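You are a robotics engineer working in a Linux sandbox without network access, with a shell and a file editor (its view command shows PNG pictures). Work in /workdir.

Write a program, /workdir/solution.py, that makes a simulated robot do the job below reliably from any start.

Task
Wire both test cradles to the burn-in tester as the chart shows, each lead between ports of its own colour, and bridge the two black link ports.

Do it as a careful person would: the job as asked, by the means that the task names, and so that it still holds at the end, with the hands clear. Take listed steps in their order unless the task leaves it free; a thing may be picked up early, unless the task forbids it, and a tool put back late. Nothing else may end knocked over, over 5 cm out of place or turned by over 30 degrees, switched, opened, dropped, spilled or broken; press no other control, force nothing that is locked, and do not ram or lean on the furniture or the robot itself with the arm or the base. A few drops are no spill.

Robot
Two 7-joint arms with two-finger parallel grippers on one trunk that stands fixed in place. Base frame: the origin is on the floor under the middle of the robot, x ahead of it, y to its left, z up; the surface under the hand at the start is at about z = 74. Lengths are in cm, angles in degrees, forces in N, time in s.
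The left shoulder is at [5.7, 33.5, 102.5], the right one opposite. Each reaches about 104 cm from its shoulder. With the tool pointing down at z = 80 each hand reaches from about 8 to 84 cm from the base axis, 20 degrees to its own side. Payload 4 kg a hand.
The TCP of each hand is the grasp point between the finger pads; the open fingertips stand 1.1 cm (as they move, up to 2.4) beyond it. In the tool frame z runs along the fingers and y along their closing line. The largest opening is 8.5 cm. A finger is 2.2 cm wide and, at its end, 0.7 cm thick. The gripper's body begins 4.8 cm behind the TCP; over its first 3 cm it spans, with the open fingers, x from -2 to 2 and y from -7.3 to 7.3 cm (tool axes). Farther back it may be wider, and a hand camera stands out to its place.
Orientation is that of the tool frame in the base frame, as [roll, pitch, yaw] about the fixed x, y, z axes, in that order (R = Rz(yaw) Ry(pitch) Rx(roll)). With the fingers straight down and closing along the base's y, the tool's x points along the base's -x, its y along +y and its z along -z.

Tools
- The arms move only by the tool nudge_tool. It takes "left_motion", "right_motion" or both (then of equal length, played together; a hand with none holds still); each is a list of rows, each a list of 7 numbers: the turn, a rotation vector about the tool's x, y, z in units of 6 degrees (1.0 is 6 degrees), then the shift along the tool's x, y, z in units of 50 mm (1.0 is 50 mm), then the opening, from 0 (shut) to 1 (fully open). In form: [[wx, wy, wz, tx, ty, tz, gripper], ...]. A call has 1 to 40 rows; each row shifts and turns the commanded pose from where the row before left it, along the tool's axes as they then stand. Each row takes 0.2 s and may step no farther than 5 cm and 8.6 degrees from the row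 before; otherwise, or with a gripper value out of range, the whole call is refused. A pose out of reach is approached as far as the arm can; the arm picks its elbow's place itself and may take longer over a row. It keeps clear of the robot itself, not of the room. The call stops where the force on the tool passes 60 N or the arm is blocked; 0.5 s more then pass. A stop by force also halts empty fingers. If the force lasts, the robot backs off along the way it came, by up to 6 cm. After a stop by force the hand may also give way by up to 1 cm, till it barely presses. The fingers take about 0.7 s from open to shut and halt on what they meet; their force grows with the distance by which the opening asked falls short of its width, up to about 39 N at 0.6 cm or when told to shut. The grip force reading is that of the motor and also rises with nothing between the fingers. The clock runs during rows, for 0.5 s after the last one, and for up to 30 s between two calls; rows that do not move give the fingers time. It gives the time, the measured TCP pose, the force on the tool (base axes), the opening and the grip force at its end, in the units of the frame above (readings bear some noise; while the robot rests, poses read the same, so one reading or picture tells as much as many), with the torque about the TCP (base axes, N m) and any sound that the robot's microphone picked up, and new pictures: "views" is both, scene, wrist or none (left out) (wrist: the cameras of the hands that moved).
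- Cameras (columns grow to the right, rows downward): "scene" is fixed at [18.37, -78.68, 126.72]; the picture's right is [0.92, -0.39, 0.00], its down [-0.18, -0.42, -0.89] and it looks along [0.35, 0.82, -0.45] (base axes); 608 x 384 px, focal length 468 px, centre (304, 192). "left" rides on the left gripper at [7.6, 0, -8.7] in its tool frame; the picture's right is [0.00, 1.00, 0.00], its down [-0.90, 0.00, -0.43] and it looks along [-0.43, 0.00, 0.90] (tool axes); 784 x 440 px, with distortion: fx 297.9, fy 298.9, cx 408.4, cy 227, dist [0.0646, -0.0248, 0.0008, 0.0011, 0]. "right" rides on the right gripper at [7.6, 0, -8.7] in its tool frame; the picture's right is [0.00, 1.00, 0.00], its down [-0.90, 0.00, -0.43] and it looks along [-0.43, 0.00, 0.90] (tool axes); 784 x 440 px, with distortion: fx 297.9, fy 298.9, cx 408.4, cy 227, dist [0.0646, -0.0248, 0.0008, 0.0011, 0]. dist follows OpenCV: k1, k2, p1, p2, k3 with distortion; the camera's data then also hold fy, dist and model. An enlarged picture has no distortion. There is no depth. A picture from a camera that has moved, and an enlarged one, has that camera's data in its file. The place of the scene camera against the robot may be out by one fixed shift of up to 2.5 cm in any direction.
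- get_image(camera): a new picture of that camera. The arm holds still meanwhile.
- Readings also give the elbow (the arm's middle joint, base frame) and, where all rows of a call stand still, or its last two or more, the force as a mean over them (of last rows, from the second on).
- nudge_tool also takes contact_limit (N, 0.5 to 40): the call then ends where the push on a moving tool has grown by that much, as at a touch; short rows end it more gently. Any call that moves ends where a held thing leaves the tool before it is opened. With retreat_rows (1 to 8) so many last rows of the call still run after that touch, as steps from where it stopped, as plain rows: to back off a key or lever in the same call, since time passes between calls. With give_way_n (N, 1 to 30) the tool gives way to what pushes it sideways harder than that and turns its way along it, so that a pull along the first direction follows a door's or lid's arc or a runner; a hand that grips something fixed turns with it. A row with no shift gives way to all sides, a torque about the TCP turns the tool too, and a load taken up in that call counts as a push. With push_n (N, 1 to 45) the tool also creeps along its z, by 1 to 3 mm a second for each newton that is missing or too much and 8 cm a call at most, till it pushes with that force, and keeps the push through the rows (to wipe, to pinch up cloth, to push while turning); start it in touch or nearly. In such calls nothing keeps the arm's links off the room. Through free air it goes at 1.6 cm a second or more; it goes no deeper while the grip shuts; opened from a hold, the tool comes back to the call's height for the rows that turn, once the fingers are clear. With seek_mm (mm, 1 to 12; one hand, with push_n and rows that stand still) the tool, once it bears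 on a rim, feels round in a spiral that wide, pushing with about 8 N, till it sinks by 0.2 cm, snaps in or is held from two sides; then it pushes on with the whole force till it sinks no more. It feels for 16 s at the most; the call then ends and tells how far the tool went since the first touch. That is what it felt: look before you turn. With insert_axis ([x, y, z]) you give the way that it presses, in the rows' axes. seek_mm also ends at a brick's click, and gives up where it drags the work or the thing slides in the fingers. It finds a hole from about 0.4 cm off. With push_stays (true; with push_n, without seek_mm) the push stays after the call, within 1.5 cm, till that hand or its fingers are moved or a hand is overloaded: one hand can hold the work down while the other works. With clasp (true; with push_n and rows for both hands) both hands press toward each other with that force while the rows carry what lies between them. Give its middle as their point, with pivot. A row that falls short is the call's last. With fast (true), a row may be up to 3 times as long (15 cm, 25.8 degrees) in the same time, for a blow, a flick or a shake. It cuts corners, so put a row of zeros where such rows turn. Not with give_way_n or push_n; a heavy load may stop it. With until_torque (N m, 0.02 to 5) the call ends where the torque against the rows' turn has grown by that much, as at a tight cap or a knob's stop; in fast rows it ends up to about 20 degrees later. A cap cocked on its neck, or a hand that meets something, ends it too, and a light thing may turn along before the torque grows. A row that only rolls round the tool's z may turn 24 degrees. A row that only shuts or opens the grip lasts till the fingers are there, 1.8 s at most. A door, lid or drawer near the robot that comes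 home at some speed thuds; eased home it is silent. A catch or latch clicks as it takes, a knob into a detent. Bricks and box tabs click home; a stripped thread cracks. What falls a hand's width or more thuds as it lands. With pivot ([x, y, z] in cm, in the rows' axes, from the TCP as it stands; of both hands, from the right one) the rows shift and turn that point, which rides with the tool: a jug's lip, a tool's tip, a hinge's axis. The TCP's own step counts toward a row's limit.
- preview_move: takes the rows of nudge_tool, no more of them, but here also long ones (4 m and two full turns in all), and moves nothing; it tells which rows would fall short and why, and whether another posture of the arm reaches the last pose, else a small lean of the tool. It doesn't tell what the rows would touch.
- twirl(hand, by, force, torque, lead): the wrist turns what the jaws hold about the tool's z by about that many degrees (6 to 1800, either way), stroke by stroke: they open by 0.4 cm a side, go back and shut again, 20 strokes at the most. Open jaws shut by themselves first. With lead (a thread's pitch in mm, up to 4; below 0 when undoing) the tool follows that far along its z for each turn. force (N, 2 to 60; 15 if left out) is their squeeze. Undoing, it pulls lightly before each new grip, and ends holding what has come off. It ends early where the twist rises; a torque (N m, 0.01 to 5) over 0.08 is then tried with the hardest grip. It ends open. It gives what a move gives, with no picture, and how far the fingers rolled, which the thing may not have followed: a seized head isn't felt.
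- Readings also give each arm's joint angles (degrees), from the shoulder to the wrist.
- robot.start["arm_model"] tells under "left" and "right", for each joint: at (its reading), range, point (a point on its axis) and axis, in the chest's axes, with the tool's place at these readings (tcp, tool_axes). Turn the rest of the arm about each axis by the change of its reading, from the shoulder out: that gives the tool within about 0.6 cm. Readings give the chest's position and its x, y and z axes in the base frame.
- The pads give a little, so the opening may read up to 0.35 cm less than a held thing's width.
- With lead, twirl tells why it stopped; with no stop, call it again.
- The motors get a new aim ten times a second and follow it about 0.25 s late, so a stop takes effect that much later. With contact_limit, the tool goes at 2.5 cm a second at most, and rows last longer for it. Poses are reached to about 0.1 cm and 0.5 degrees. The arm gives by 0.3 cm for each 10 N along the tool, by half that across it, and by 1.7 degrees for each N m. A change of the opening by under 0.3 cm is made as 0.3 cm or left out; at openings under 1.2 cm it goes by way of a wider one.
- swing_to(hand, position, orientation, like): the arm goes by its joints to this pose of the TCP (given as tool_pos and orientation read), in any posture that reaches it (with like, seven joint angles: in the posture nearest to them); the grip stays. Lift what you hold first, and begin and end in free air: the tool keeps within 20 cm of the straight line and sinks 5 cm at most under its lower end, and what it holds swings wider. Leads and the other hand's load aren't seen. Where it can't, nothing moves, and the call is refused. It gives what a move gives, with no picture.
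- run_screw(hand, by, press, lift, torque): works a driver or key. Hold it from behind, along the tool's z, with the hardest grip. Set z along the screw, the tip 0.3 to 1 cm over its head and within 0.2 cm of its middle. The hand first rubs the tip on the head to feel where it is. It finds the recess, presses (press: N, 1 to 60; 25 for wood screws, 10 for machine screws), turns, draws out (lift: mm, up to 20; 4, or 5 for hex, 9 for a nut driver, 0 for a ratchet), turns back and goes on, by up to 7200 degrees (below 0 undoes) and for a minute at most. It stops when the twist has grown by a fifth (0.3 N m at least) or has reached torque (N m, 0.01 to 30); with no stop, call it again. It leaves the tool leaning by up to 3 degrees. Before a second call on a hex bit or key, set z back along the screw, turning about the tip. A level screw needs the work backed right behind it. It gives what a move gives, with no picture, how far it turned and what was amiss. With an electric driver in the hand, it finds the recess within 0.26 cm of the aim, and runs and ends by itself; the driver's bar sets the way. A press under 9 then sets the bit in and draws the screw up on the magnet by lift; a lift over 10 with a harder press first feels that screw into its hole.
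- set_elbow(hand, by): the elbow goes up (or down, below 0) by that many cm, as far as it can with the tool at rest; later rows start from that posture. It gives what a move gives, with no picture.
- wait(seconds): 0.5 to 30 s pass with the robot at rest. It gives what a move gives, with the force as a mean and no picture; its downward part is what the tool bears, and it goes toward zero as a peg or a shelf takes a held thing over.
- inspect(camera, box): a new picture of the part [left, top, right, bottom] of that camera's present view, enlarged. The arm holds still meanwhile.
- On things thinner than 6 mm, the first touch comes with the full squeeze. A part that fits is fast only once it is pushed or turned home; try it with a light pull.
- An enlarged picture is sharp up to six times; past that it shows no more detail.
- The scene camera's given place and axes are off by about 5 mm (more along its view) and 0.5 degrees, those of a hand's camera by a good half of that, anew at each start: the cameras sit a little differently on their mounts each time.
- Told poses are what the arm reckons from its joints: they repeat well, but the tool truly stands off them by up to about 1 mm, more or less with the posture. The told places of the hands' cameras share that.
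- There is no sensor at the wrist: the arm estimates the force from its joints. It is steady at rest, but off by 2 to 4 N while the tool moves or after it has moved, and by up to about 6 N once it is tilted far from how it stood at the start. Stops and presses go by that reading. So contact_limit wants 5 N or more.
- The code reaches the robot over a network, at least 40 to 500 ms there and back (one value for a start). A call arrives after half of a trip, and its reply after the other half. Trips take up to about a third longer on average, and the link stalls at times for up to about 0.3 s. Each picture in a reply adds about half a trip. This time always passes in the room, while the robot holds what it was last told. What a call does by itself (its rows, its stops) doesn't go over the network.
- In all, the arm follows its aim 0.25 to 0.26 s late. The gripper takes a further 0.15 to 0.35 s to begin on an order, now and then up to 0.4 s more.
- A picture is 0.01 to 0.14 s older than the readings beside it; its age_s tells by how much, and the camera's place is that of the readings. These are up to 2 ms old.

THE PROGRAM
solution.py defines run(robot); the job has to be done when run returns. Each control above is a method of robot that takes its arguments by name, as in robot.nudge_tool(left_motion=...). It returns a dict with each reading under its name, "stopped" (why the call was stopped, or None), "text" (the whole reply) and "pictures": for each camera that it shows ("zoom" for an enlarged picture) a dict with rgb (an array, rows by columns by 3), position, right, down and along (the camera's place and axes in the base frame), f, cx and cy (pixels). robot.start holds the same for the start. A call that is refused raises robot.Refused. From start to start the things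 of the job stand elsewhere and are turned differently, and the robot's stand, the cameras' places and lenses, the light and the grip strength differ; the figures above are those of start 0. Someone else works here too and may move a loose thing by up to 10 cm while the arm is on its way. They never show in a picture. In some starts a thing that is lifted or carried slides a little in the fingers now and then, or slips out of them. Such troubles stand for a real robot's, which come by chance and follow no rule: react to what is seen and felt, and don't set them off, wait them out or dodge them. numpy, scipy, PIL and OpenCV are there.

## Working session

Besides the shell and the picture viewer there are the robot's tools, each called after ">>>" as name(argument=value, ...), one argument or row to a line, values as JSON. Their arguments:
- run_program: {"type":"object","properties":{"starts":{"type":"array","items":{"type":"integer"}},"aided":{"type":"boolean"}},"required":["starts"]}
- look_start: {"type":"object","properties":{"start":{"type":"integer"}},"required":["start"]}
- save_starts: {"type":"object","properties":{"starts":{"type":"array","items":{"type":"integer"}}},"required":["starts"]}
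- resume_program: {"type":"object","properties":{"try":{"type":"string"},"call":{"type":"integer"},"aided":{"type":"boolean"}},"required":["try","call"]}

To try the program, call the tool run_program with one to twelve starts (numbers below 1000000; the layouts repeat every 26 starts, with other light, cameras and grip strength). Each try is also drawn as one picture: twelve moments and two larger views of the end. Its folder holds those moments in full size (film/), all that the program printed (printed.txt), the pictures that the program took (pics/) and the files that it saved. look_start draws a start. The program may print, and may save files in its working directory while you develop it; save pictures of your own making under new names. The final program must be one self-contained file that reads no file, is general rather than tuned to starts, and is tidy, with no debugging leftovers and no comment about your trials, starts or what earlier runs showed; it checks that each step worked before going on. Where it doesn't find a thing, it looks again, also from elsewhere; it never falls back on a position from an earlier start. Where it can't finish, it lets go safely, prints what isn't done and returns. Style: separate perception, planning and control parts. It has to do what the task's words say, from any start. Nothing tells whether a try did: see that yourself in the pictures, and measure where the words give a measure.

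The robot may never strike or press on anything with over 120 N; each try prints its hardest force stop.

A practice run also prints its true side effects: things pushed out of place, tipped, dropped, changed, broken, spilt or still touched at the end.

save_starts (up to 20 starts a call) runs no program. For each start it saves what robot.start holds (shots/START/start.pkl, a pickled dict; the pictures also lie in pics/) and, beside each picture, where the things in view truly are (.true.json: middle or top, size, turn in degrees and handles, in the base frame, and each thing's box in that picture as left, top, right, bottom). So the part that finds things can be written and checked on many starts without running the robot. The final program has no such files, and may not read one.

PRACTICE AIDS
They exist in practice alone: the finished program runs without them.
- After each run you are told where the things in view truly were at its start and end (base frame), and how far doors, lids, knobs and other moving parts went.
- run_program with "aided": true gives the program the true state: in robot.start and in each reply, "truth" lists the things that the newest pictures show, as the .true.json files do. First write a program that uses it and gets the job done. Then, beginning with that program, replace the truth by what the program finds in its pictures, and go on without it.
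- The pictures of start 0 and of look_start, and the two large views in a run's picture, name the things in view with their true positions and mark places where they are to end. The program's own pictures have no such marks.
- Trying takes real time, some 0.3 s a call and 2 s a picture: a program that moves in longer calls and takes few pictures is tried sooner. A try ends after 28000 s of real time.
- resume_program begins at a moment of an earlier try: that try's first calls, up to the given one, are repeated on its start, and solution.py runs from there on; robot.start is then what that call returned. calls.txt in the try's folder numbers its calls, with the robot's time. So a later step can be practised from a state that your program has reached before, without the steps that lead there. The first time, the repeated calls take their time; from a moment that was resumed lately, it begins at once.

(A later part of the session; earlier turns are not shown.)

```bash
cd /workdir && cat src/f_job.py
```

```text
# ======================================================================
# Control: handling plugs
# ======================================================================

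TOUCH = 9.0
TRAVEL_HEIGHT, CLEAR_HEIGHT = 11.0, 19.0
PUSH, PUSH_STIFFNESS = 24.0, 20.0
HOME_GAP = BODY_HALF_LENGTH - PIN_TIP
# How far the wrist gives under a push, and the pitch and yaw through which a jammed plug is rocked.
SAG = 1.5
ROCKING = ((0, 0), (0, 0), (2, 0), (4, 0), (6, 0), (4, 1), (2, 1), (0, 0), (-2, 0), (0, -1), (2, -1), (3, 0), (0, 0))


class Failed(Exception):
    """A step did not work."""


class Handler:
    """Carries out single steps with one arm, checking each part of them."""

    def __init__(self, arm, rig):
        self.arm, self.rig = arm, rig
        self.held = None

    def can_do(self, step):
        tool, pose = step.grasp.tool, laid_flat(step.plug.pose, self.rig.table)
        if step.port is None:
            goal = slid_tool(step.grasp, pose, step.place)
        else:
            goal = self.rig.seat(step.port).shifted(self.rig.inward) @ pose.inverse() @ tool
        return self.arm.reaches(raised(tool, self.rig.table + TRAVEL_HEIGHT), tool, goal)

    def carry_out(self, step):
        """Do a step and leave the hand empty and clear; raises Failed if the step did not work."""
        try:
            if step.port is None:
                self.slide(step)
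            else:
                self.plug_in(step)
        finally:
            self.withdraw()

    def withdraw(self):
        """Let go and rise clear. A cord that has caught on a finger is followed toward its ports till it slips off."""
        arm, height = self.arm, self.rig.table + CLEAR_HEIGHT
        if self.held is not None:
            arm.hold(opening=min(max(arm.width, 1.0) + 0.6, FULL_OPENING))
            self.held = None
        for limit in TOUCH * np.array([1, 1, 1, 1, 1.5, 1.5, 2, 2, 2.5, 2.5]):
            arm.move(raised(arm.pose, height), step=1.0, contact_limit=float(limit))
            if lowest_tip(arm.pose, arm.width) > height - 1:
                return
            caught, slack = arm.pose, arm.force
            arm.move(*[caught.shifted(1.5 * UP)] * 3, step=0.5)
            pull = arm.force - slack
            LOG('NOTE snag', caught.p, pull)
            if np.linalg.norm(pull) > 4:
                drop = np.clip(lowest_tip(caught, arm.width) - self.rig.table - CARRY_HEIGHT, 0, 2)
                arm.move(caught, caught.shifted(6 * unit(pull * [1, 1, 0]) - drop * UP), step=1.0, contact_limit=TOUCH)

    def approach(self, plug, grasp):
        """Bring the fingers just over a plug, pushing aside the cords that hang there."""
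        arm, table = self.arm, self.rig.table
        top = laid_flat(plug.pose, table).p[2] + BODY_HALF_WIDTH
        ready = raised(grasp.tool, top + 0.25)
        if grasp.entry is None:
            path, opening = [ready], grasp.opening
        else:
            level = sweeping_pose(grasp.tool, top)
            path, opening = [level.shifted(grasp.entry), level, ready], 0.0
        arm.move(raised(path[0], table + TRAVEL_HEIGHT), opening=opening)
        arm.move(*path, step=1.0, contact_limit=TOUCH)
        if np.linalg.norm(arm.pose.p - ready.p) > 0.7:
            raise Failed("something is in the way of the fingers")

    def slide(self, step):
        """Press the fingertips on a plug or on its cord and slide it to a better place."""
        arm, tool = self.arm, step.grasp.tool
        self.approach(step.plug, step.grasp)
        arm.move(tool.shifted(0.2 * UP), tool, step=0.5, contact_limit=TOUCH)
        start, goal = arm.pose, slid_tool(step.grasp, laid_flat(step.plug.pose, self.rig.table), step.place)
        free = arm.move(*[start] * 6, Pose([*goal.p[:2], start.p[2]], goal.R), step=0.4, push_n=8, contact_limit=15)
        arm.move(arm.pose.shifted(UP), step=0.5)
        if not free or np.linalg.norm(arm.force[:2]) > 6:
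            LOG('NOTE taut', free, np.linalg.norm(arm.pose.p - start.p), arm.force)
            arm.move(arm.pose.shifted((start.p - arm.pose.p) * [0.4, 0.4, 0]), step=0.5, contact_limit=TOUCH)

    def take(self, plug, grasp):
        """Look at a plug once more from just over it, and shut the fingers on its body."""
        arm, pose, tool = self.arm, laid_flat(plug.pose, self.rig.table), grasp.tool
        self.approach(plug, grasp)
        arm.hold(opening=grasp.opening)
        if plug.port is None:
            seen, quality = fit_plug([arm.view()], plug.colour, pose, READY_SPREAD)
            LOG('  ready', _n[0] - 1, 'q', quality, pose.to_local(seen.p), seen.yaw - pose.yaw)
            if quality < 0.4:
                raise Failed("the plug is not where it was")
            seen = laid_flat(seen, self.rig.table)
            pose, tool = seen, seen @ pose.inverse() @ tool
        arm.move(raised(tool, pose.p[2] + BODY_HALF_WIDTH + 0.2), tool, step=0.5, contact_limit=TOUCH)
        if np.linalg.norm(arm.pose.p - tool.p) > 0.3:
            raise Failed("the fingers came down on something")
        self.grip(pose)

    def grip(self, pose):
        """Shut the fingers on the plug that stands between them, and note its pose in the tool's frame."""
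        self.arm.hold(opening=0.0)
        held = self.arm.pose.inverse() @ pose
        self.held = Pose(held.p * [1, 0, 1], turn("y", np.degrees(np.arctan2(-held.R[2, 0], held.R[0, 0]))))
        if not 1.1 < self.arm.width < 1.6:
            raise Failed("the fingers did not shut on the plug alone")

    def plug_in(self, step):
        """Take a plug and push it home in its port; if it will not go in, lay it down again."""
        colour, hole = step.plug.colour, self.rig.ports[step.port]
        self.arm.snapped = False
        self.take(step.plug, step.grasp)
        try:
            if step.plug.port is None:
                self.lift(colour, step.grasp.entry)
                self.carry(hole)
            elif self.push_home(step.port):
                return
            for _ in range(3):
                self.back_out(hole)
                if self.enter(colour, hole) and self.push_home(step.port):
                    return
            raise Failed("the plug did not go home")
        except Failed:
            self.lay_down(step.place)
            raise

    def travel(self, *poses):
        """Move with a plug in the hand."""
        if not self.arm.move(*poses, step=1.0, contact_limit=TOUCH + 3):
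            raise Failed("the plug was held back on the way")
        if self.arm.width < 0.9:
            raise Failed("the plug slipped out")

    def look_at_plug(self, colour):
        """Take a close view of the hand and find how the plug sits between the fingers."""
        view = self.arm.view(ZOOM_BOX)
        seen, quality = fit_held_plug(view, colour, self.held)
        LOG('  sight', view.index, 'q', quality, (self.held.inverse() @ seen).p, Rotation.from_matrix(self.held.R.T @ seen.R).as_rotvec(degrees=True))
        if quality > 0.4:
            self.held = seen
        tilt = np.degrees(np.arcsin(self.held.R[2, 0]))
        if quality < 0.3 or abs(tilt - GRIP_TILT) > 20:
            raise Failed("the plug has turned in the fingers")
        return view

    def lift(self, colour, aside):
        """Raise the plug; if a cord comes up with it, go down again and draw the plug out backward."""
        low = self.arm.pose.shifted(0.2 * UP)
        path = [low] if aside is None else [low, low.shifted(aside)]
        for _ in range(3):
            self.travel(*path, raised(path[-1], self.rig.table + CARRY_HEIGHT))
            if not cord_on_pin(self.look_at_plug(colour), colour, self.held):
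                return
            LOG('NOTE cord on pin', _n[0] - 1)
            low = path[-1].shifted(max(0.0, self.rig.table + BODY_HALF_WIDTH + 0.2 - (path[-1] @ self.held).p[2]) * UP)
            path = [low, low.shifted(-3.0 * (low @ self.held).R[:, 0] * [1, 1, 0])]
        raise Failed("a cord hangs over the plug")

    def tool_for(self, hole, gap):
        """The tool pose that puts the pin's tip so far before the hole."""
        return Pose(hole - (PIN_TIP + gap) * self.rig.inward, self.rig.frame.R) @ self.held.inverse()

    def gap(self, hole):
        return (hole - (self.arm.pose @ self.held).to_world([PIN_TIP, 0, 0])) @ self.rig.inward

    def off_the_panels(self):
        """The tool's pose, drawn back if need be until the plug is well clear of the panels."""
        pose = self.arm.pose
        return pose.shifted(-max(0, PIN_TIP + 1.5 - self.rig.depth((pose @ self.held).p)) * self.rig.inward)

    def overhead(self, tool):
        return tool.shifted((self.rig.table + CARRY_HEIGHT - lowest_tip(tool, self.arm.width)) * UP)

    def carry(self, hole):
        """Take the plug over the others and bring it down in front of the hole."""
        goal = self.tool_for(hole, 1.2)
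        self.travel(self.off_the_panels(), self.overhead(goal), goal)

    def back_out(self, hole):
        """Draw the pin out of the hole, if it is at all near it."""
        for _ in range(3):
            if self.gap(hole) < 0.8:
                self.arm.move(self.arm.pose.shifted((self.gap(hole) - 1.4) * self.rig.inward), step=0.4)
        if self.gap(hole) < 0.8 or self.arm.width < 0.9:
            raise Failed("the plug would not come out again")

    def enter(self, colour, hole):
        """Aim the pin at the hole, both seen in one picture; True if it has gone in a little way."""
        arm, rig = self.arm, self.rig
        view = self.look_at_plug(colour)
        if cord_on_pin(view, colour, self.held):
            raise Failed("a cord hangs over the plug")
        pixel = locate_port(view, Pose(hole, rig.frame.R), 0.5, 0.45)
        LOG('  hole', None if pixel is None else pixel)
        if pixel is not None:
            ray = view.rays(pixel)
            hole = view.pose.p + ray * ((hole - view.pose.p) @ rig.inward) / (ray @ rig.inward)
        arm.move(self.tool_for(hole, 0.5), step=0.5, contact_limit=TOUCH)
        arm.move(self.tool_for(hole, -0.6), step=0.25, contact_limit=TOUCH)
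        LOG('  gap', self.gap(hole), arm.force)
        if self.gap(hole) > -0.3:
            arm.hold(rows=4, push_n=12, seek_mm=4, insert_axis=(rig.inward @ arm.pose.R).tolist())
            LOG('  seek gap', self.gap(hole))
        return self.gap(hole) < -0.3 and arm.width > 0.9

    def push_home(self, port):
        """Push the plug in until it snaps; True if it has.

        A pin that jams is freed by rocking it. A plug that may have slid
        between the pads meanwhile is gripped anew where it sticks.
        """
        arm, rig, hole = self.arm, self.rig, self.rig.ports[port]
        way = self.gap(hole) - HOME_GAP + PUSH / PUSH_STIFFNESS
        arm.move(self.rocked(port, SAG, 0).shifted(way * rig.inward), step=0.3, contact_limit=PUSH + 10)
        LOG('  HOME', port, self.gap(hole) - HOME_GAP, arm.snapped, arm.force)
        self.ease_off()
        for force in (20, 24, 30):
            if arm.snapped or arm.width < 0.9 or self.gap(hole) > -0.4:
                break
            if force > 20:
                self.regrip(port)
            poses = [self.rocked(port, pitch, yaw) for pitch, yaw in ROCKING for _ in range(2)]
            arm.move(*poses, push_n=force, insert_axis=(rig.inward @ arm.pose.R).tolist())
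            LOG('NOTE rock', force, self.gap(hole) - HOME_GAP, arm.snapped)
            self.ease_off()
        return arm.snapped

    def rocked(self, port, pitch, yaw):
        """The tool's pose, turned about the mouth of the port."""
        mouth = self.rig.port_pose(port)
        return mouth.nudged([0, 0, 0, 0, -pitch, yaw]) @ mouth.inverse() @ self.arm.pose

    def ease_off(self):
        """Take the push off a plug."""
        arm, inward = self.arm, self.rig.inward
        for _ in range(3):
            if -arm.force @ inward > 8:
                arm.move(arm.pose.shifted((arm.force @ inward + 3) / PUSH_STIFFNESS * inward), step=0.5)

    def regrip(self, port):
        """Take a fresh hold of a plug that has gone part of the way into its port."""
        pose = self.rig.seat(port).shifted(-0.5 * self.rig.inward)
        self.arm.hold(opening=SNUG_OPENING)
        self.arm.move(deep_grip(pose), step=0.4, contact_limit=TOUCH)
        self.grip(pose)

    def lay_down(self, place):
        """Draw the plug out of any port and set it down on the table."""
        arm = self.arm
        if arm.width < 0.9:
            return
        for _ in range(2):
            arm.move(self.off_the_panels(), step=0.4)
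        goal = Pose(plain_grip(place, arm.width).p + 0.3 * UP, fingers_down(place.yaw, GRIP_TILT))
        if np.linalg.norm((arm.pose.p - goal.p)[:2]) > 4:
            arm.move(self.overhead(arm.pose), self.overhead(goal), step=1.0, contact_limit=2 * TOUCH)
        arm.move(arm.pose.shifted(min(goal.p[2] - arm.pose.p[2], 0) * UP), step=0.8, contact_limit=TOUCH)


# ======================================================================
# Control: the job
# ======================================================================

SURVEY_SHIFTS = ((0, 0), (-3, 4), (2, -4), (-6, 0))
STEPS_PER_TURN = 30
TURNS = 3
COME_OUT = 0.4


class Worker:
    """One arm with its own map of the ports, which wires the leads on its side."""

    def __init__(self, robot, hand):
        self.arm, self.hand = Arm(robot, hand), hand
        self.ports = set(np.ravel(own_ports(hand)).tolist())
        self.rig = self.planner = None
        self.allowance = {}

    def park(self):
        self.arm.move(Pose([45, 40 * SIDE[self.hand], NOMINAL_TABLE + 28], fingers_down(0, 10)), opening=FULL_OPENING)

    def look_for_rig(self):
        """A rough port map, or None."""
        for x, y, z in ((46, 6, 24), (44, 0, 28), (44, 14, 28), (38, 6, 30), (52, 6, 28)):
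            rig = find_rig(self.arm.view_from(Pose([x, y * SIDE[self.hand], NOMINAL_TABLE + z], fingers_down(0, 30))))
            if rig is not None:
                return rig
        self.park()
        return None

    def map_ports(self, rough):
        """Calibrate the camera on the ports; True if the ports on this side were seen well."""
        views = []
        for shift in (0, 2):
            views += [self.arm.view_from(pose.shifted(shift * UP)) for pose in calibration_poses(rough, self.hand)]
            error, rig, support = calibrate(views, rough)
            LOG('CAL', error, rig.frame.p, support)
            if sum(support[port] >= 2 for port in self.ports) >= 8:
                self.arm.camera.mount_error, self.rig = error, rig
                return True
        return False

    def survey(self, doubt):
        poses = survey_poses(self.rig, self.hand, SURVEY_SHIFTS[doubt])
        first = np.argmin([np.linalg.norm(pose.p - self.arm.pose.p) for pose in poses])
        views = [self.arm.view_from(pose) for pose in poses[first:] + poses[:first]]
        low, high = survey_bounds(self.rig, self.hand)
        if self.planner is None:
            self.planner = Planner(self.rig, find_clutter(views, self.rig, low, high), self.hand)
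        return read_scene(views, self.rig, low, high, doubt)

    def check(self, scene, home):
        """Strike from home the ports on this side whose plugs are missing or stand out."""
        LOG('OUT', *[(port, port in scene.seated and round(self.rig.shortfall(port, scene.seated[port].pose), 2)) for port in self.ports & home if port not in scene.seated or self.rig.shortfall(port, scene.seated[port].pose) > 0.26])
        home -= {port for port in self.ports if port not in scene.seated
                 or self.rig.shortfall(port, scene.seated[port].pose) > self.allowance.get(port, COME_OUT)}

    def work(self, home):
        """Plug in leads until this side is done or nothing more can be done; True if anything was touched."""
        handler, doubt, touched = Handler(self.arm, self.rig), 0, False
        for _ in range(STEPS_PER_TURN):
            scene = self.survey(doubt)
            self.check(scene, home)
            if self.ports <= home:
                break
            steps = self.planner.steps(scene, home)
            step = first_possible(steps, handler.can_do)
            if step is None:
                LOG('NOSTEP', len(steps))
                doubt += 1
                if doubt == len(SURVEY_SHIFTS):
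                    break
                continue
            doubt, touched = 0, True
            LOG('STEP', COLOUR_NAME[step.plug.colour], step.plug.pose.p, round(step.plug.pose.yaw), 'port', step.port, 'cost', step.cost, step.grasp.cost, 'open', step.grasp.opening, 'tip', lowest_tip(step.grasp.tool, 1.3) - self.rig.table, 'entry', step.grasp.entry, 'place', step.place.p, 'tow', step.grasp.tow is not None, 'rank', [s is step for s in steps].index(True))
            self.planner.tried.append(step)
            try:
                handler.carry_out(step)
            except Failed as reason:
                LOG('FAILED', reason)
                continue
            if step.port is not None:
                home.add(step.port)
                if step.plug.port is not None:
                    self.allowance[step.port] = COME_OUT + max(self.rig.shortfall(step.port, step.plug.pose), 0)
        return touched


def first_possible(steps, can_do):
    """The first step that the arm can reach; steps that differ little from one out of reach are passed over."""
    refused = set()
    for step in steps:
        key = (step.plug, step.port, round(step.grasp.tool.yaw / 5), step.port is None and round(step.place.yaw))
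        if key not in refused and len(refused) < 60:
            if can_do(step):
                return step
            refused.add(key)
    return None


def wire_all(workers, home):
    """Let the hands take turns until all ports are wired and a last look has found nothing amiss."""
    rig = workers[0].look_for_rig() or workers[1].look_for_rig()
    if rig is None:
        return
    for worker in workers * TURNS:
        touched = False
        if worker.rig is not None or worker.map_ports(rig):
            rig = worker.rig
            touched = worker.work(home)
        worker.park()
        if home == set(MATE) and not touched:
            return


def run(robot):
    workers, home = [Worker(robot, hand) for hand in SIDE], set()
    for worker in workers:
        worker.park()
    wire_all(workers, home)
    missing = [f"{COLOUR_NAME[PORT_COLOUR[a]]} from {PORT_PANEL[a]} to {PORT_PANEL[b]}"
               for a, b in CHART if not {a, b} <= home]
    print("Not wired: " + "; ".join(missing) if missing else "All nine leads are plugged in.")
```

```bash
cd /workdir && cat src/a_model.py src/e_arm.py; cat dev/hooks.py; cat dev/sum.py
```

```text
"""Wire two test cradles to a burn-in tester and bridge its link ports.

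Parts of this file:
  models      what the plugs, the ports and the gripper look like
  perception  camera calibration, port map, loose plugs, cords, obstacles
  planning    which plug to take next, how to reach it and where to put it
  control     arm motion, picking, plugging in, and the job itself

Lengths are in cm, angles in degrees, forces in N.
"""
import itertools
from dataclasses import dataclass, field

import cv2
import numpy as np
from scipy import ndimage
from scipy.optimize import least_squares
from scipy.spatial import cKDTree
from scipy.spatial.transform import Rotation

# ======================================================================
# Models
# ======================================================================

UP = np.array([0.0, 0.0, 1.0])
SIDE = {"left": 1.0, "right": -1.0}

RED, BLUE, GREEN, YELLOW, BLACK = range(1, 6)
COLOUR_NAME = {RED: "red", BLUE: "blue", GREEN: "green", YELLOW: "yellow", BLACK: "black"}
HUE_RANGE = {RED: (342, 376), BLUE: (208, 242), GREEN: (112, 152), YELLOW: (38, 62)}

# The ports from left to right, and the pairs of them that the chart joins.
CHANNEL = (RED, BLUE, GREEN, YELLOW)
PORT_COLOUR = CHANNEL * 2 + (BLACK, BLACK) + CHANNEL * 2
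PORT_PANEL = ("cradle A",) * 4 + ("tester",) * 10 + ("cradle B",) * 4
CHART = [(k, k + 4) for k in (0, 1, 2, 3, 10, 11, 12, 13)] + [(8, 9)]
MATE = {a: b for pair in CHART for a, b in (pair, pair[::-1])}
PANEL_HEIGHT = {"cradle A": 7.6, "tester": 9.2, "cradle B": 7.6}
PANEL_BORDER, PANEL_DEPTH = 2.6, 15.0
NOMINAL_TABLE = 74.0
PORT_HEIGHT = 4.22
PORT_PITCH = 3.0
HOLE_RADIUS, RING_RADIUS, DISC_RADIUS = 0.24, 0.33, 1.0

# A plug's frame: origin in the middle of its body, x toward the pin.
BODY_HALF_LENGTH, BODY_HALF_WIDTH, BODY_ROUNDING = 1.4, 0.65, 0.2
EDGEWISE_WIDTH = 1.42
PIN_TIP, PIN_RADIUS = 3.0, 0.2
SLEEVE_END, SLEEVE_RADII = -2.5, (0.45, 0.3)
CORD_RADIUS, CORD_LENGTH = 0.2, 38.0

FULL_OPENING = 8.5
PAD_HALF_LENGTH = 1.1
# Height over the fingertips, reach beyond the pad's face, half width of the finger.
FINGER_PROFILE = np.array([
    (0.0, 0.8, 1.1), (0.55, 0.8, 1.1), (0.7, 1.25, 1.1), (3.2, 1.55, 1.35), (3.7, 1.7, 1.95),
    (4.4, 3.1, 1.95), (5.1, 3.3, 1.95), (8.7, 5.9, 2.0), (10.5, 5.9, 3.9)])


class Pose:
    """A rigid frame given by its origin p and the columns of R."""

    def __init__(self, p, R):
        self.p, self.R = np.array(p, float), np.array(R, float)

    def __matmul__(self, other):
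        return Pose(self.to_world(other.p), self.R @ other.R)

    def inverse(self):
        return Pose(-self.p @ self.R, self.R.T)

    def to_world(self, points):
        return np.asarray(points, float) @ self.R.T + self.p

    def to_local(self, points):
        return (np.asarray(points, float) - self.p) @ self.R

    def shifted(self, by):
        return Pose(self.p + by, self.R)

    def nudged(self, change):
        """The frame after a shift and a turn (six numbers) along its own axes."""
        return self @ Pose(change[:3], Rotation.from_rotvec(change[3:], degrees=True).as_matrix())

    @property
    def yaw(self):
        """Heading of a plug's x, or of the side that a tool's camera looks to."""
        return np.degrees(np.arctan2(-self.R[0, 1], self.R[1, 1]))


def turn(axis, degrees):
    return Rotation.from_euler(axis, degrees, degrees=True).as_matrix()


def wrap(degrees):
    return (degrees + 180.0) % 360.0 - 180.0


def unit(v):
    return v / np.maximum(np.linalg.norm(v, axis=-1, keepdims=True), 1e-9)


def soften(misses):
    """Residuals for a least-squares fit in which stray matches count for little."""
    return misses / (1 + misses ** 2) ** 0.3


def fingers_down(yaw=0.0, tilt=0.0, roll=0.0):
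    """Tool axes with the fingers pointing down, then tilted forward."""
    return turn("z", yaw) @ turn("x", roll) @ turn("y", -tilt) @ np.diag([-1.0, 1.0, -1.0])


def fingertip_reach(opening):
    """How far the fingertips stand beyond the TCP."""
    return np.sqrt(5.75 ** 2 - (opening / 2 - 0.57) ** 2) - 3.33


def finger_solids(opening):
    """Corner points of convex solids that enclose the fingers, in the tool frame."""
    tip, pad = fingertip_reach(opening), opening / 2
    sections = [
        [(tip, pad, pad + 0.8, 1.1), (tip - 3.8, pad, pad + 0.8, 1.1)],
        [(tip - 0.6, pad + 0.5, pad + 1.3, 0.8), (tip - 3.8, pad + 0.5, pad + 1.8, 1.2)],
        [(tip - 3.7, pad + 0.1, pad + 3.0, 1.9), (-7.0, 0.6, 7.3, 2.0)]]
    return [np.array([(sx * half, side * y, z) for z, inner, outer, half in section
                      for y in (inner, outer) for sx in (-1, 1)])
            for section in sections for side in (-1, 1)]


def in_gripper(points, tool, opening, margin):
    """Which points the hand, with the gap between its fingers, meets on its way along z to this pose."""
    x, y, z = tool.to_local(points).T
    height = fingertip_reach(opening) - z
    reach, half_width = (np.interp(height, FINGER_PROFILE[:, 0], FINGER_PROFILE[:, k]) for k in (1, 2))
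    fingers = (height > -margin) & (abs(x) < half_width + margin) & (abs(y) < opening / 2 + reach + margin)
    camera = (z < -5.5) & (x > 0) & (x < 11) & (abs(y) < 4)
    return fingers | camera


def plug_solids():
    """Surface points of the plug's body and of its cord sleeve, both convex."""
    angles = np.radians(np.arange(0, 360, 15) + 7.5)
    circle = np.column_stack([np.cos(angles), np.sin(angles)])
    section = np.sign(circle) * (BODY_HALF_WIDTH - BODY_ROUNDING) + BODY_ROUNDING * circle

    def ring(x, outline):
        return np.column_stack([np.full(len(outline), x), outline])

    body = [ring(s * x, section * k) for s in (-1, 1)
            for x, k in ((BODY_HALF_LENGTH, 0.92), (BODY_HALF_LENGTH - 0.06, 1.0))]
    sleeve = [ring(-BODY_HALF_LENGTH, SLEEVE_RADII[0] * circle), ring(SLEEVE_END, SLEEVE_RADII[1] * circle)]
    return np.vstack(body), np.vstack(sleeve)


PLUG_BODY, PLUG_SLEEVE = plug_solids()


# ======================================================================
# Control: one arm
# ======================================================================

MAX_ROWS = 40
ZOOM_BOX = [318, 225, 498, 395]


class Arm:
    """Moves one hand through poses given in the base frame, and takes its pictures."""

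    def __init__(self, robot, hand):
        self.robot, self.hand = robot, hand
        self.camera = Camera()
        self.opening = FULL_OPENING
        self.snapped = False
        self._note(robot.start)

    def _note(self, reply):
        self.reply = reply
        self.pose = Pose(reply[f"{self.hand}_tool_pos"],
                         Rotation.from_euler("xyz", reply[f"{self.hand}_orientation"], degrees=True).as_matrix())
        self.width = reply[f"{self.hand}_gripper_width"]
        self.force = np.array(reply[f"{self.hand}_ft_force"])
        self.snapped |= any(line.startswith("heard") and "snap" in line for line in reply["text"].splitlines())

    def _rows(self, poses, step, degrees=8.0):
        """Rows that lead in straight lines from the tool's pose through the given ones."""
        rows, at = [], self.pose
        for goal in poses:
            spin = Rotation.from_matrix(at.R.T @ goal.R).as_rotvec(degrees=True)
            count = int(np.ceil(max(np.linalg.norm(goal.p - at.p) / step, np.linalg.norm(spin) / degrees, 0.1)))
            for k in range(count):
                axes = at.R @ Rotation.from_rotvec(spin * k / count, degrees=True).as_matrix()
                rows.append([*(spin / count / 6), *((goal.p - at.p) @ axes / count / 5)])
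            at = goal
        return rows

    def _motion(self, rows):
        return {f"{self.hand}_motion": [[*map(float, row), self.opening / FULL_OPENING] for row in rows]}

    def _play(self, rows, **options):
        for first in range(0, len(rows), MAX_ROWS):
            try:
                reply = self.robot.nudge_tool(**self._motion(rows[first:first + MAX_ROWS]), views="none", **options)
            except self.robot.Refused:
                return False
            self._note(reply)
            if reply["stopped"]:
                return False
        return True

    def move(self, *poses, step=4.0, opening=None, **options):
        """Go through the poses; False if the arm was stopped on the way."""
        if opening is not None:
            self.opening = opening
        return self._play(self._rows(poses, step), **options)

    def hold(self, rows=2, opening=None, **options):
        """Stand still, while the fingers move or the tool presses."""
        if opening is not None:
            self.opening = opening
        return self._play([[0.0] * 6] * rows, **options)

    def reaches(self, *poses):
        try:
            return "fall short" not in self.robot.preview_move(**self._motion(self._rows(poses, 15.0, 30.0)))["text"]
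        except self.robot.Refused:
            return False

    def view(self, box=None):
        """A new picture of the hand's camera, or of a part of it enlarged."""
        if box is None:
            picture = self.robot.get_image(camera=self.hand)["pictures"][self.hand]
        else:
            picture = self.robot.inspect(camera=self.hand, box=box)["pictures"]["zoom"]
        return View(picture, self.camera, self.pose, max(self.width, 0.0))

    def view_from(self, pose, opening=FULL_OPENING):
        self.move(pose, pose, opening=opening)
        return self.view()




# ---- development hooks ----
import pickle, time, os, sys, traceback
_log = open('log.txt', 'w')
def LOG(*a):
    print(*[np.round(x, 2).tolist() if isinstance(x, np.ndarray) else (round(float(x), 2) if isinstance(x, (float, np.floating)) else x) for x in a], file=_log, flush=True)
_n = [0]; _calls = [0]
_vi = View.__init__
def _view_init(self, picture, camera, tool, opening):
    _vi(self, picture, camera, tool, opening); self.index = _n[0]; _n[0] += 1
    with open('views.pkl', 'ab') as f: pickle.dump((self.index, camera.mount_error, camera.table_colour, tool.p, tool.R, opening), f)
View.__init__ = _view_init
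_pl = Arm._play
def _play(self, rows, **o):
    before = self.reply; ok = _pl(self, rows, **o)
    if self.reply is before: LOG('NOTE REFUSED')
    pass; r = self.reply; h = self.hand
    extra = [l for l in r['text'].split('\n') if l and not l.startswith(('left', 'right', 'chest', 'clock'))]
    LOG('   mv', h[0], 't', r['clock'], len(rows), o, r[h + '_tool_pos'], r[h + '_orientation'], 'F', r[h + '_ft_force'], 'w', self.width, 'j7', r[h + '_joint angles'][6], extra)
    return ok
Arm._play = _play
_rs = read_scene
def read_scene(views, rig, low, high, doubt):
    t = time.time(); sc = _rs(views, rig, low, high, doubt)
    with open('scenes.pkl', 'ab') as f: pickle.dump(([v.index for v in views], rig.ports, low, high, doubt), f)
    LOG('SCENE', views[0].index, 'cpu', time.time() - t, 'wall', int(_wall()), ' '.join('%s%s(%.1f,%.1f,%.1f|%d q%.2f%s)' % (COLOUR_NAME[p.colour][:3], '' if p.port is None else p.port, *(p.pose.p - [0, 0, 74]), p.pose.yaw, p.quality, '' if p.partner else ' single') for p in sc.plugs if p.port is None))
    return sc
def _wall(): return os.fstat(_log.fileno()).st_mtime % 100000
_ps = Planner.steps
def _steps(self, scene, home):
    t = time.time(); r = _ps(self, scene, home); LOG('  plan cpu', time.time() - t, len(r))
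    with open('plans.pkl', 'ab') as f: pickle.dump((_n[0], self.clutter, set(home), self.hand), f)
    return r
Planner.steps = _steps
import sys,glob,re
# sum.py prefix [-v] : steps and anything unusual (only unusual steps without -v)
V='-v' in sys.argv
for d in sorted(glob.glob(f'/workdir/runs/{sys.argv[1]}*')):
    rows=[]; first=None; t=0; n=0; slides=0; w0=w1=None; last=''
    for l in open(d+'/log.txt'):
        l=l.rstrip()
        if l.startswith('   mv'): t=float(l.split()[3])
        if l.startswith('SCENE'):
            first=l.split()[1]; w1=int(l.split()[5]); w0=w0 or w1
        elif l.startswith('STEP'):
            m=re.match(r'STEP (\w+) \[(.*?), (.*?), (.*?)\] (\S+) port (\S+) cost (\S+) (\S+) open (\S+) tip (\S+) entry (.*) place \[(.*?), (.*?), .* rank (\d+)',l)
            c,x,y,z,yaw,port,cost,gc,op,tip,en,px,py,rank=m.groups(); n+=1; slides+=port=='None'
            rows.append([f'{first} {c[:3]}({float(x):.0f},{float(y):.0f}|{yaw})>'+(port if port!="None" else f'({float(px):.0f},{float(py):.0f})')+f' g{float(gc):.1f}'+('' if en=='None' else ' e'+re.sub(r'(\.\d)\d',r'\1',en.replace(', 0.0]',']').replace(' ','')))+(" TOW" if "tow True" in l else "")+(f" r{rank}" if rank!='0' else ''),''])
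        elif not rows: continue
        elif l.startswith('  ready'):
            m=re.search(r'q (\S+) \[(.*?), (.*?),',l)
            if m and (float(m[1])<0.55 or abs(float(m[2]))>0.4 or abs(float(m[3]))>0.4): rows[-1][1]+=f' rq{m[1]}({m[2]},{m[3]})'
        elif l.startswith('  sight'):
            m=re.search(r'sight (\d+) q (\S+) \[(.*?), (.*?), (.*?)\] \[.*?, (.*?),',l)
            if float(m[2])<0.5 or abs(float(m[3]))>0.3 or abs(float(m[5]))>0.2 or abs(float(m[6]))>3: rows[-1][1]+=f' s{m[1]}q{m[2]}({m[3]},{m[5]},{m[6]})'
        elif l.startswith('  hole None'): rows[-1][1]+=' nohole'
        elif l.startswith('  seek'): rows[-1][1]+=' SEEK'+l.split()[-1]
        elif l.startswith('  HOME'): last=l.split()[3]
        elif l.startswith('  relaxed'):
            p=l.split()
            if abs(float(p[2]))>0.2 or float(p[2])>0.12 or last!='True': rows[-1][1]+=f' home{p[1]}({p[2]},{p[3]}){last[0]}'
        elif l.startswith(('FAILED','NOSTEP','NOTE','OUT (')): rows[-1][1]+=' '+l
        elif 'passed its limit' in l: rows[-1][1]+=' FORCESTOP'
    pr=open(d+'/printed.txt').read().strip().split('\n')[-1][:150] if glob.glob(d+'/printed.txt') else '?'
    print('==',d.split('/')[-1],'L%d'%(int(d.split('start')[-1])%26),n,'steps',slides,'slides','t',t,'wall',w0,w1,pr)
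    for a,b in rows:
        if V or b: print(' ',a+b)
```

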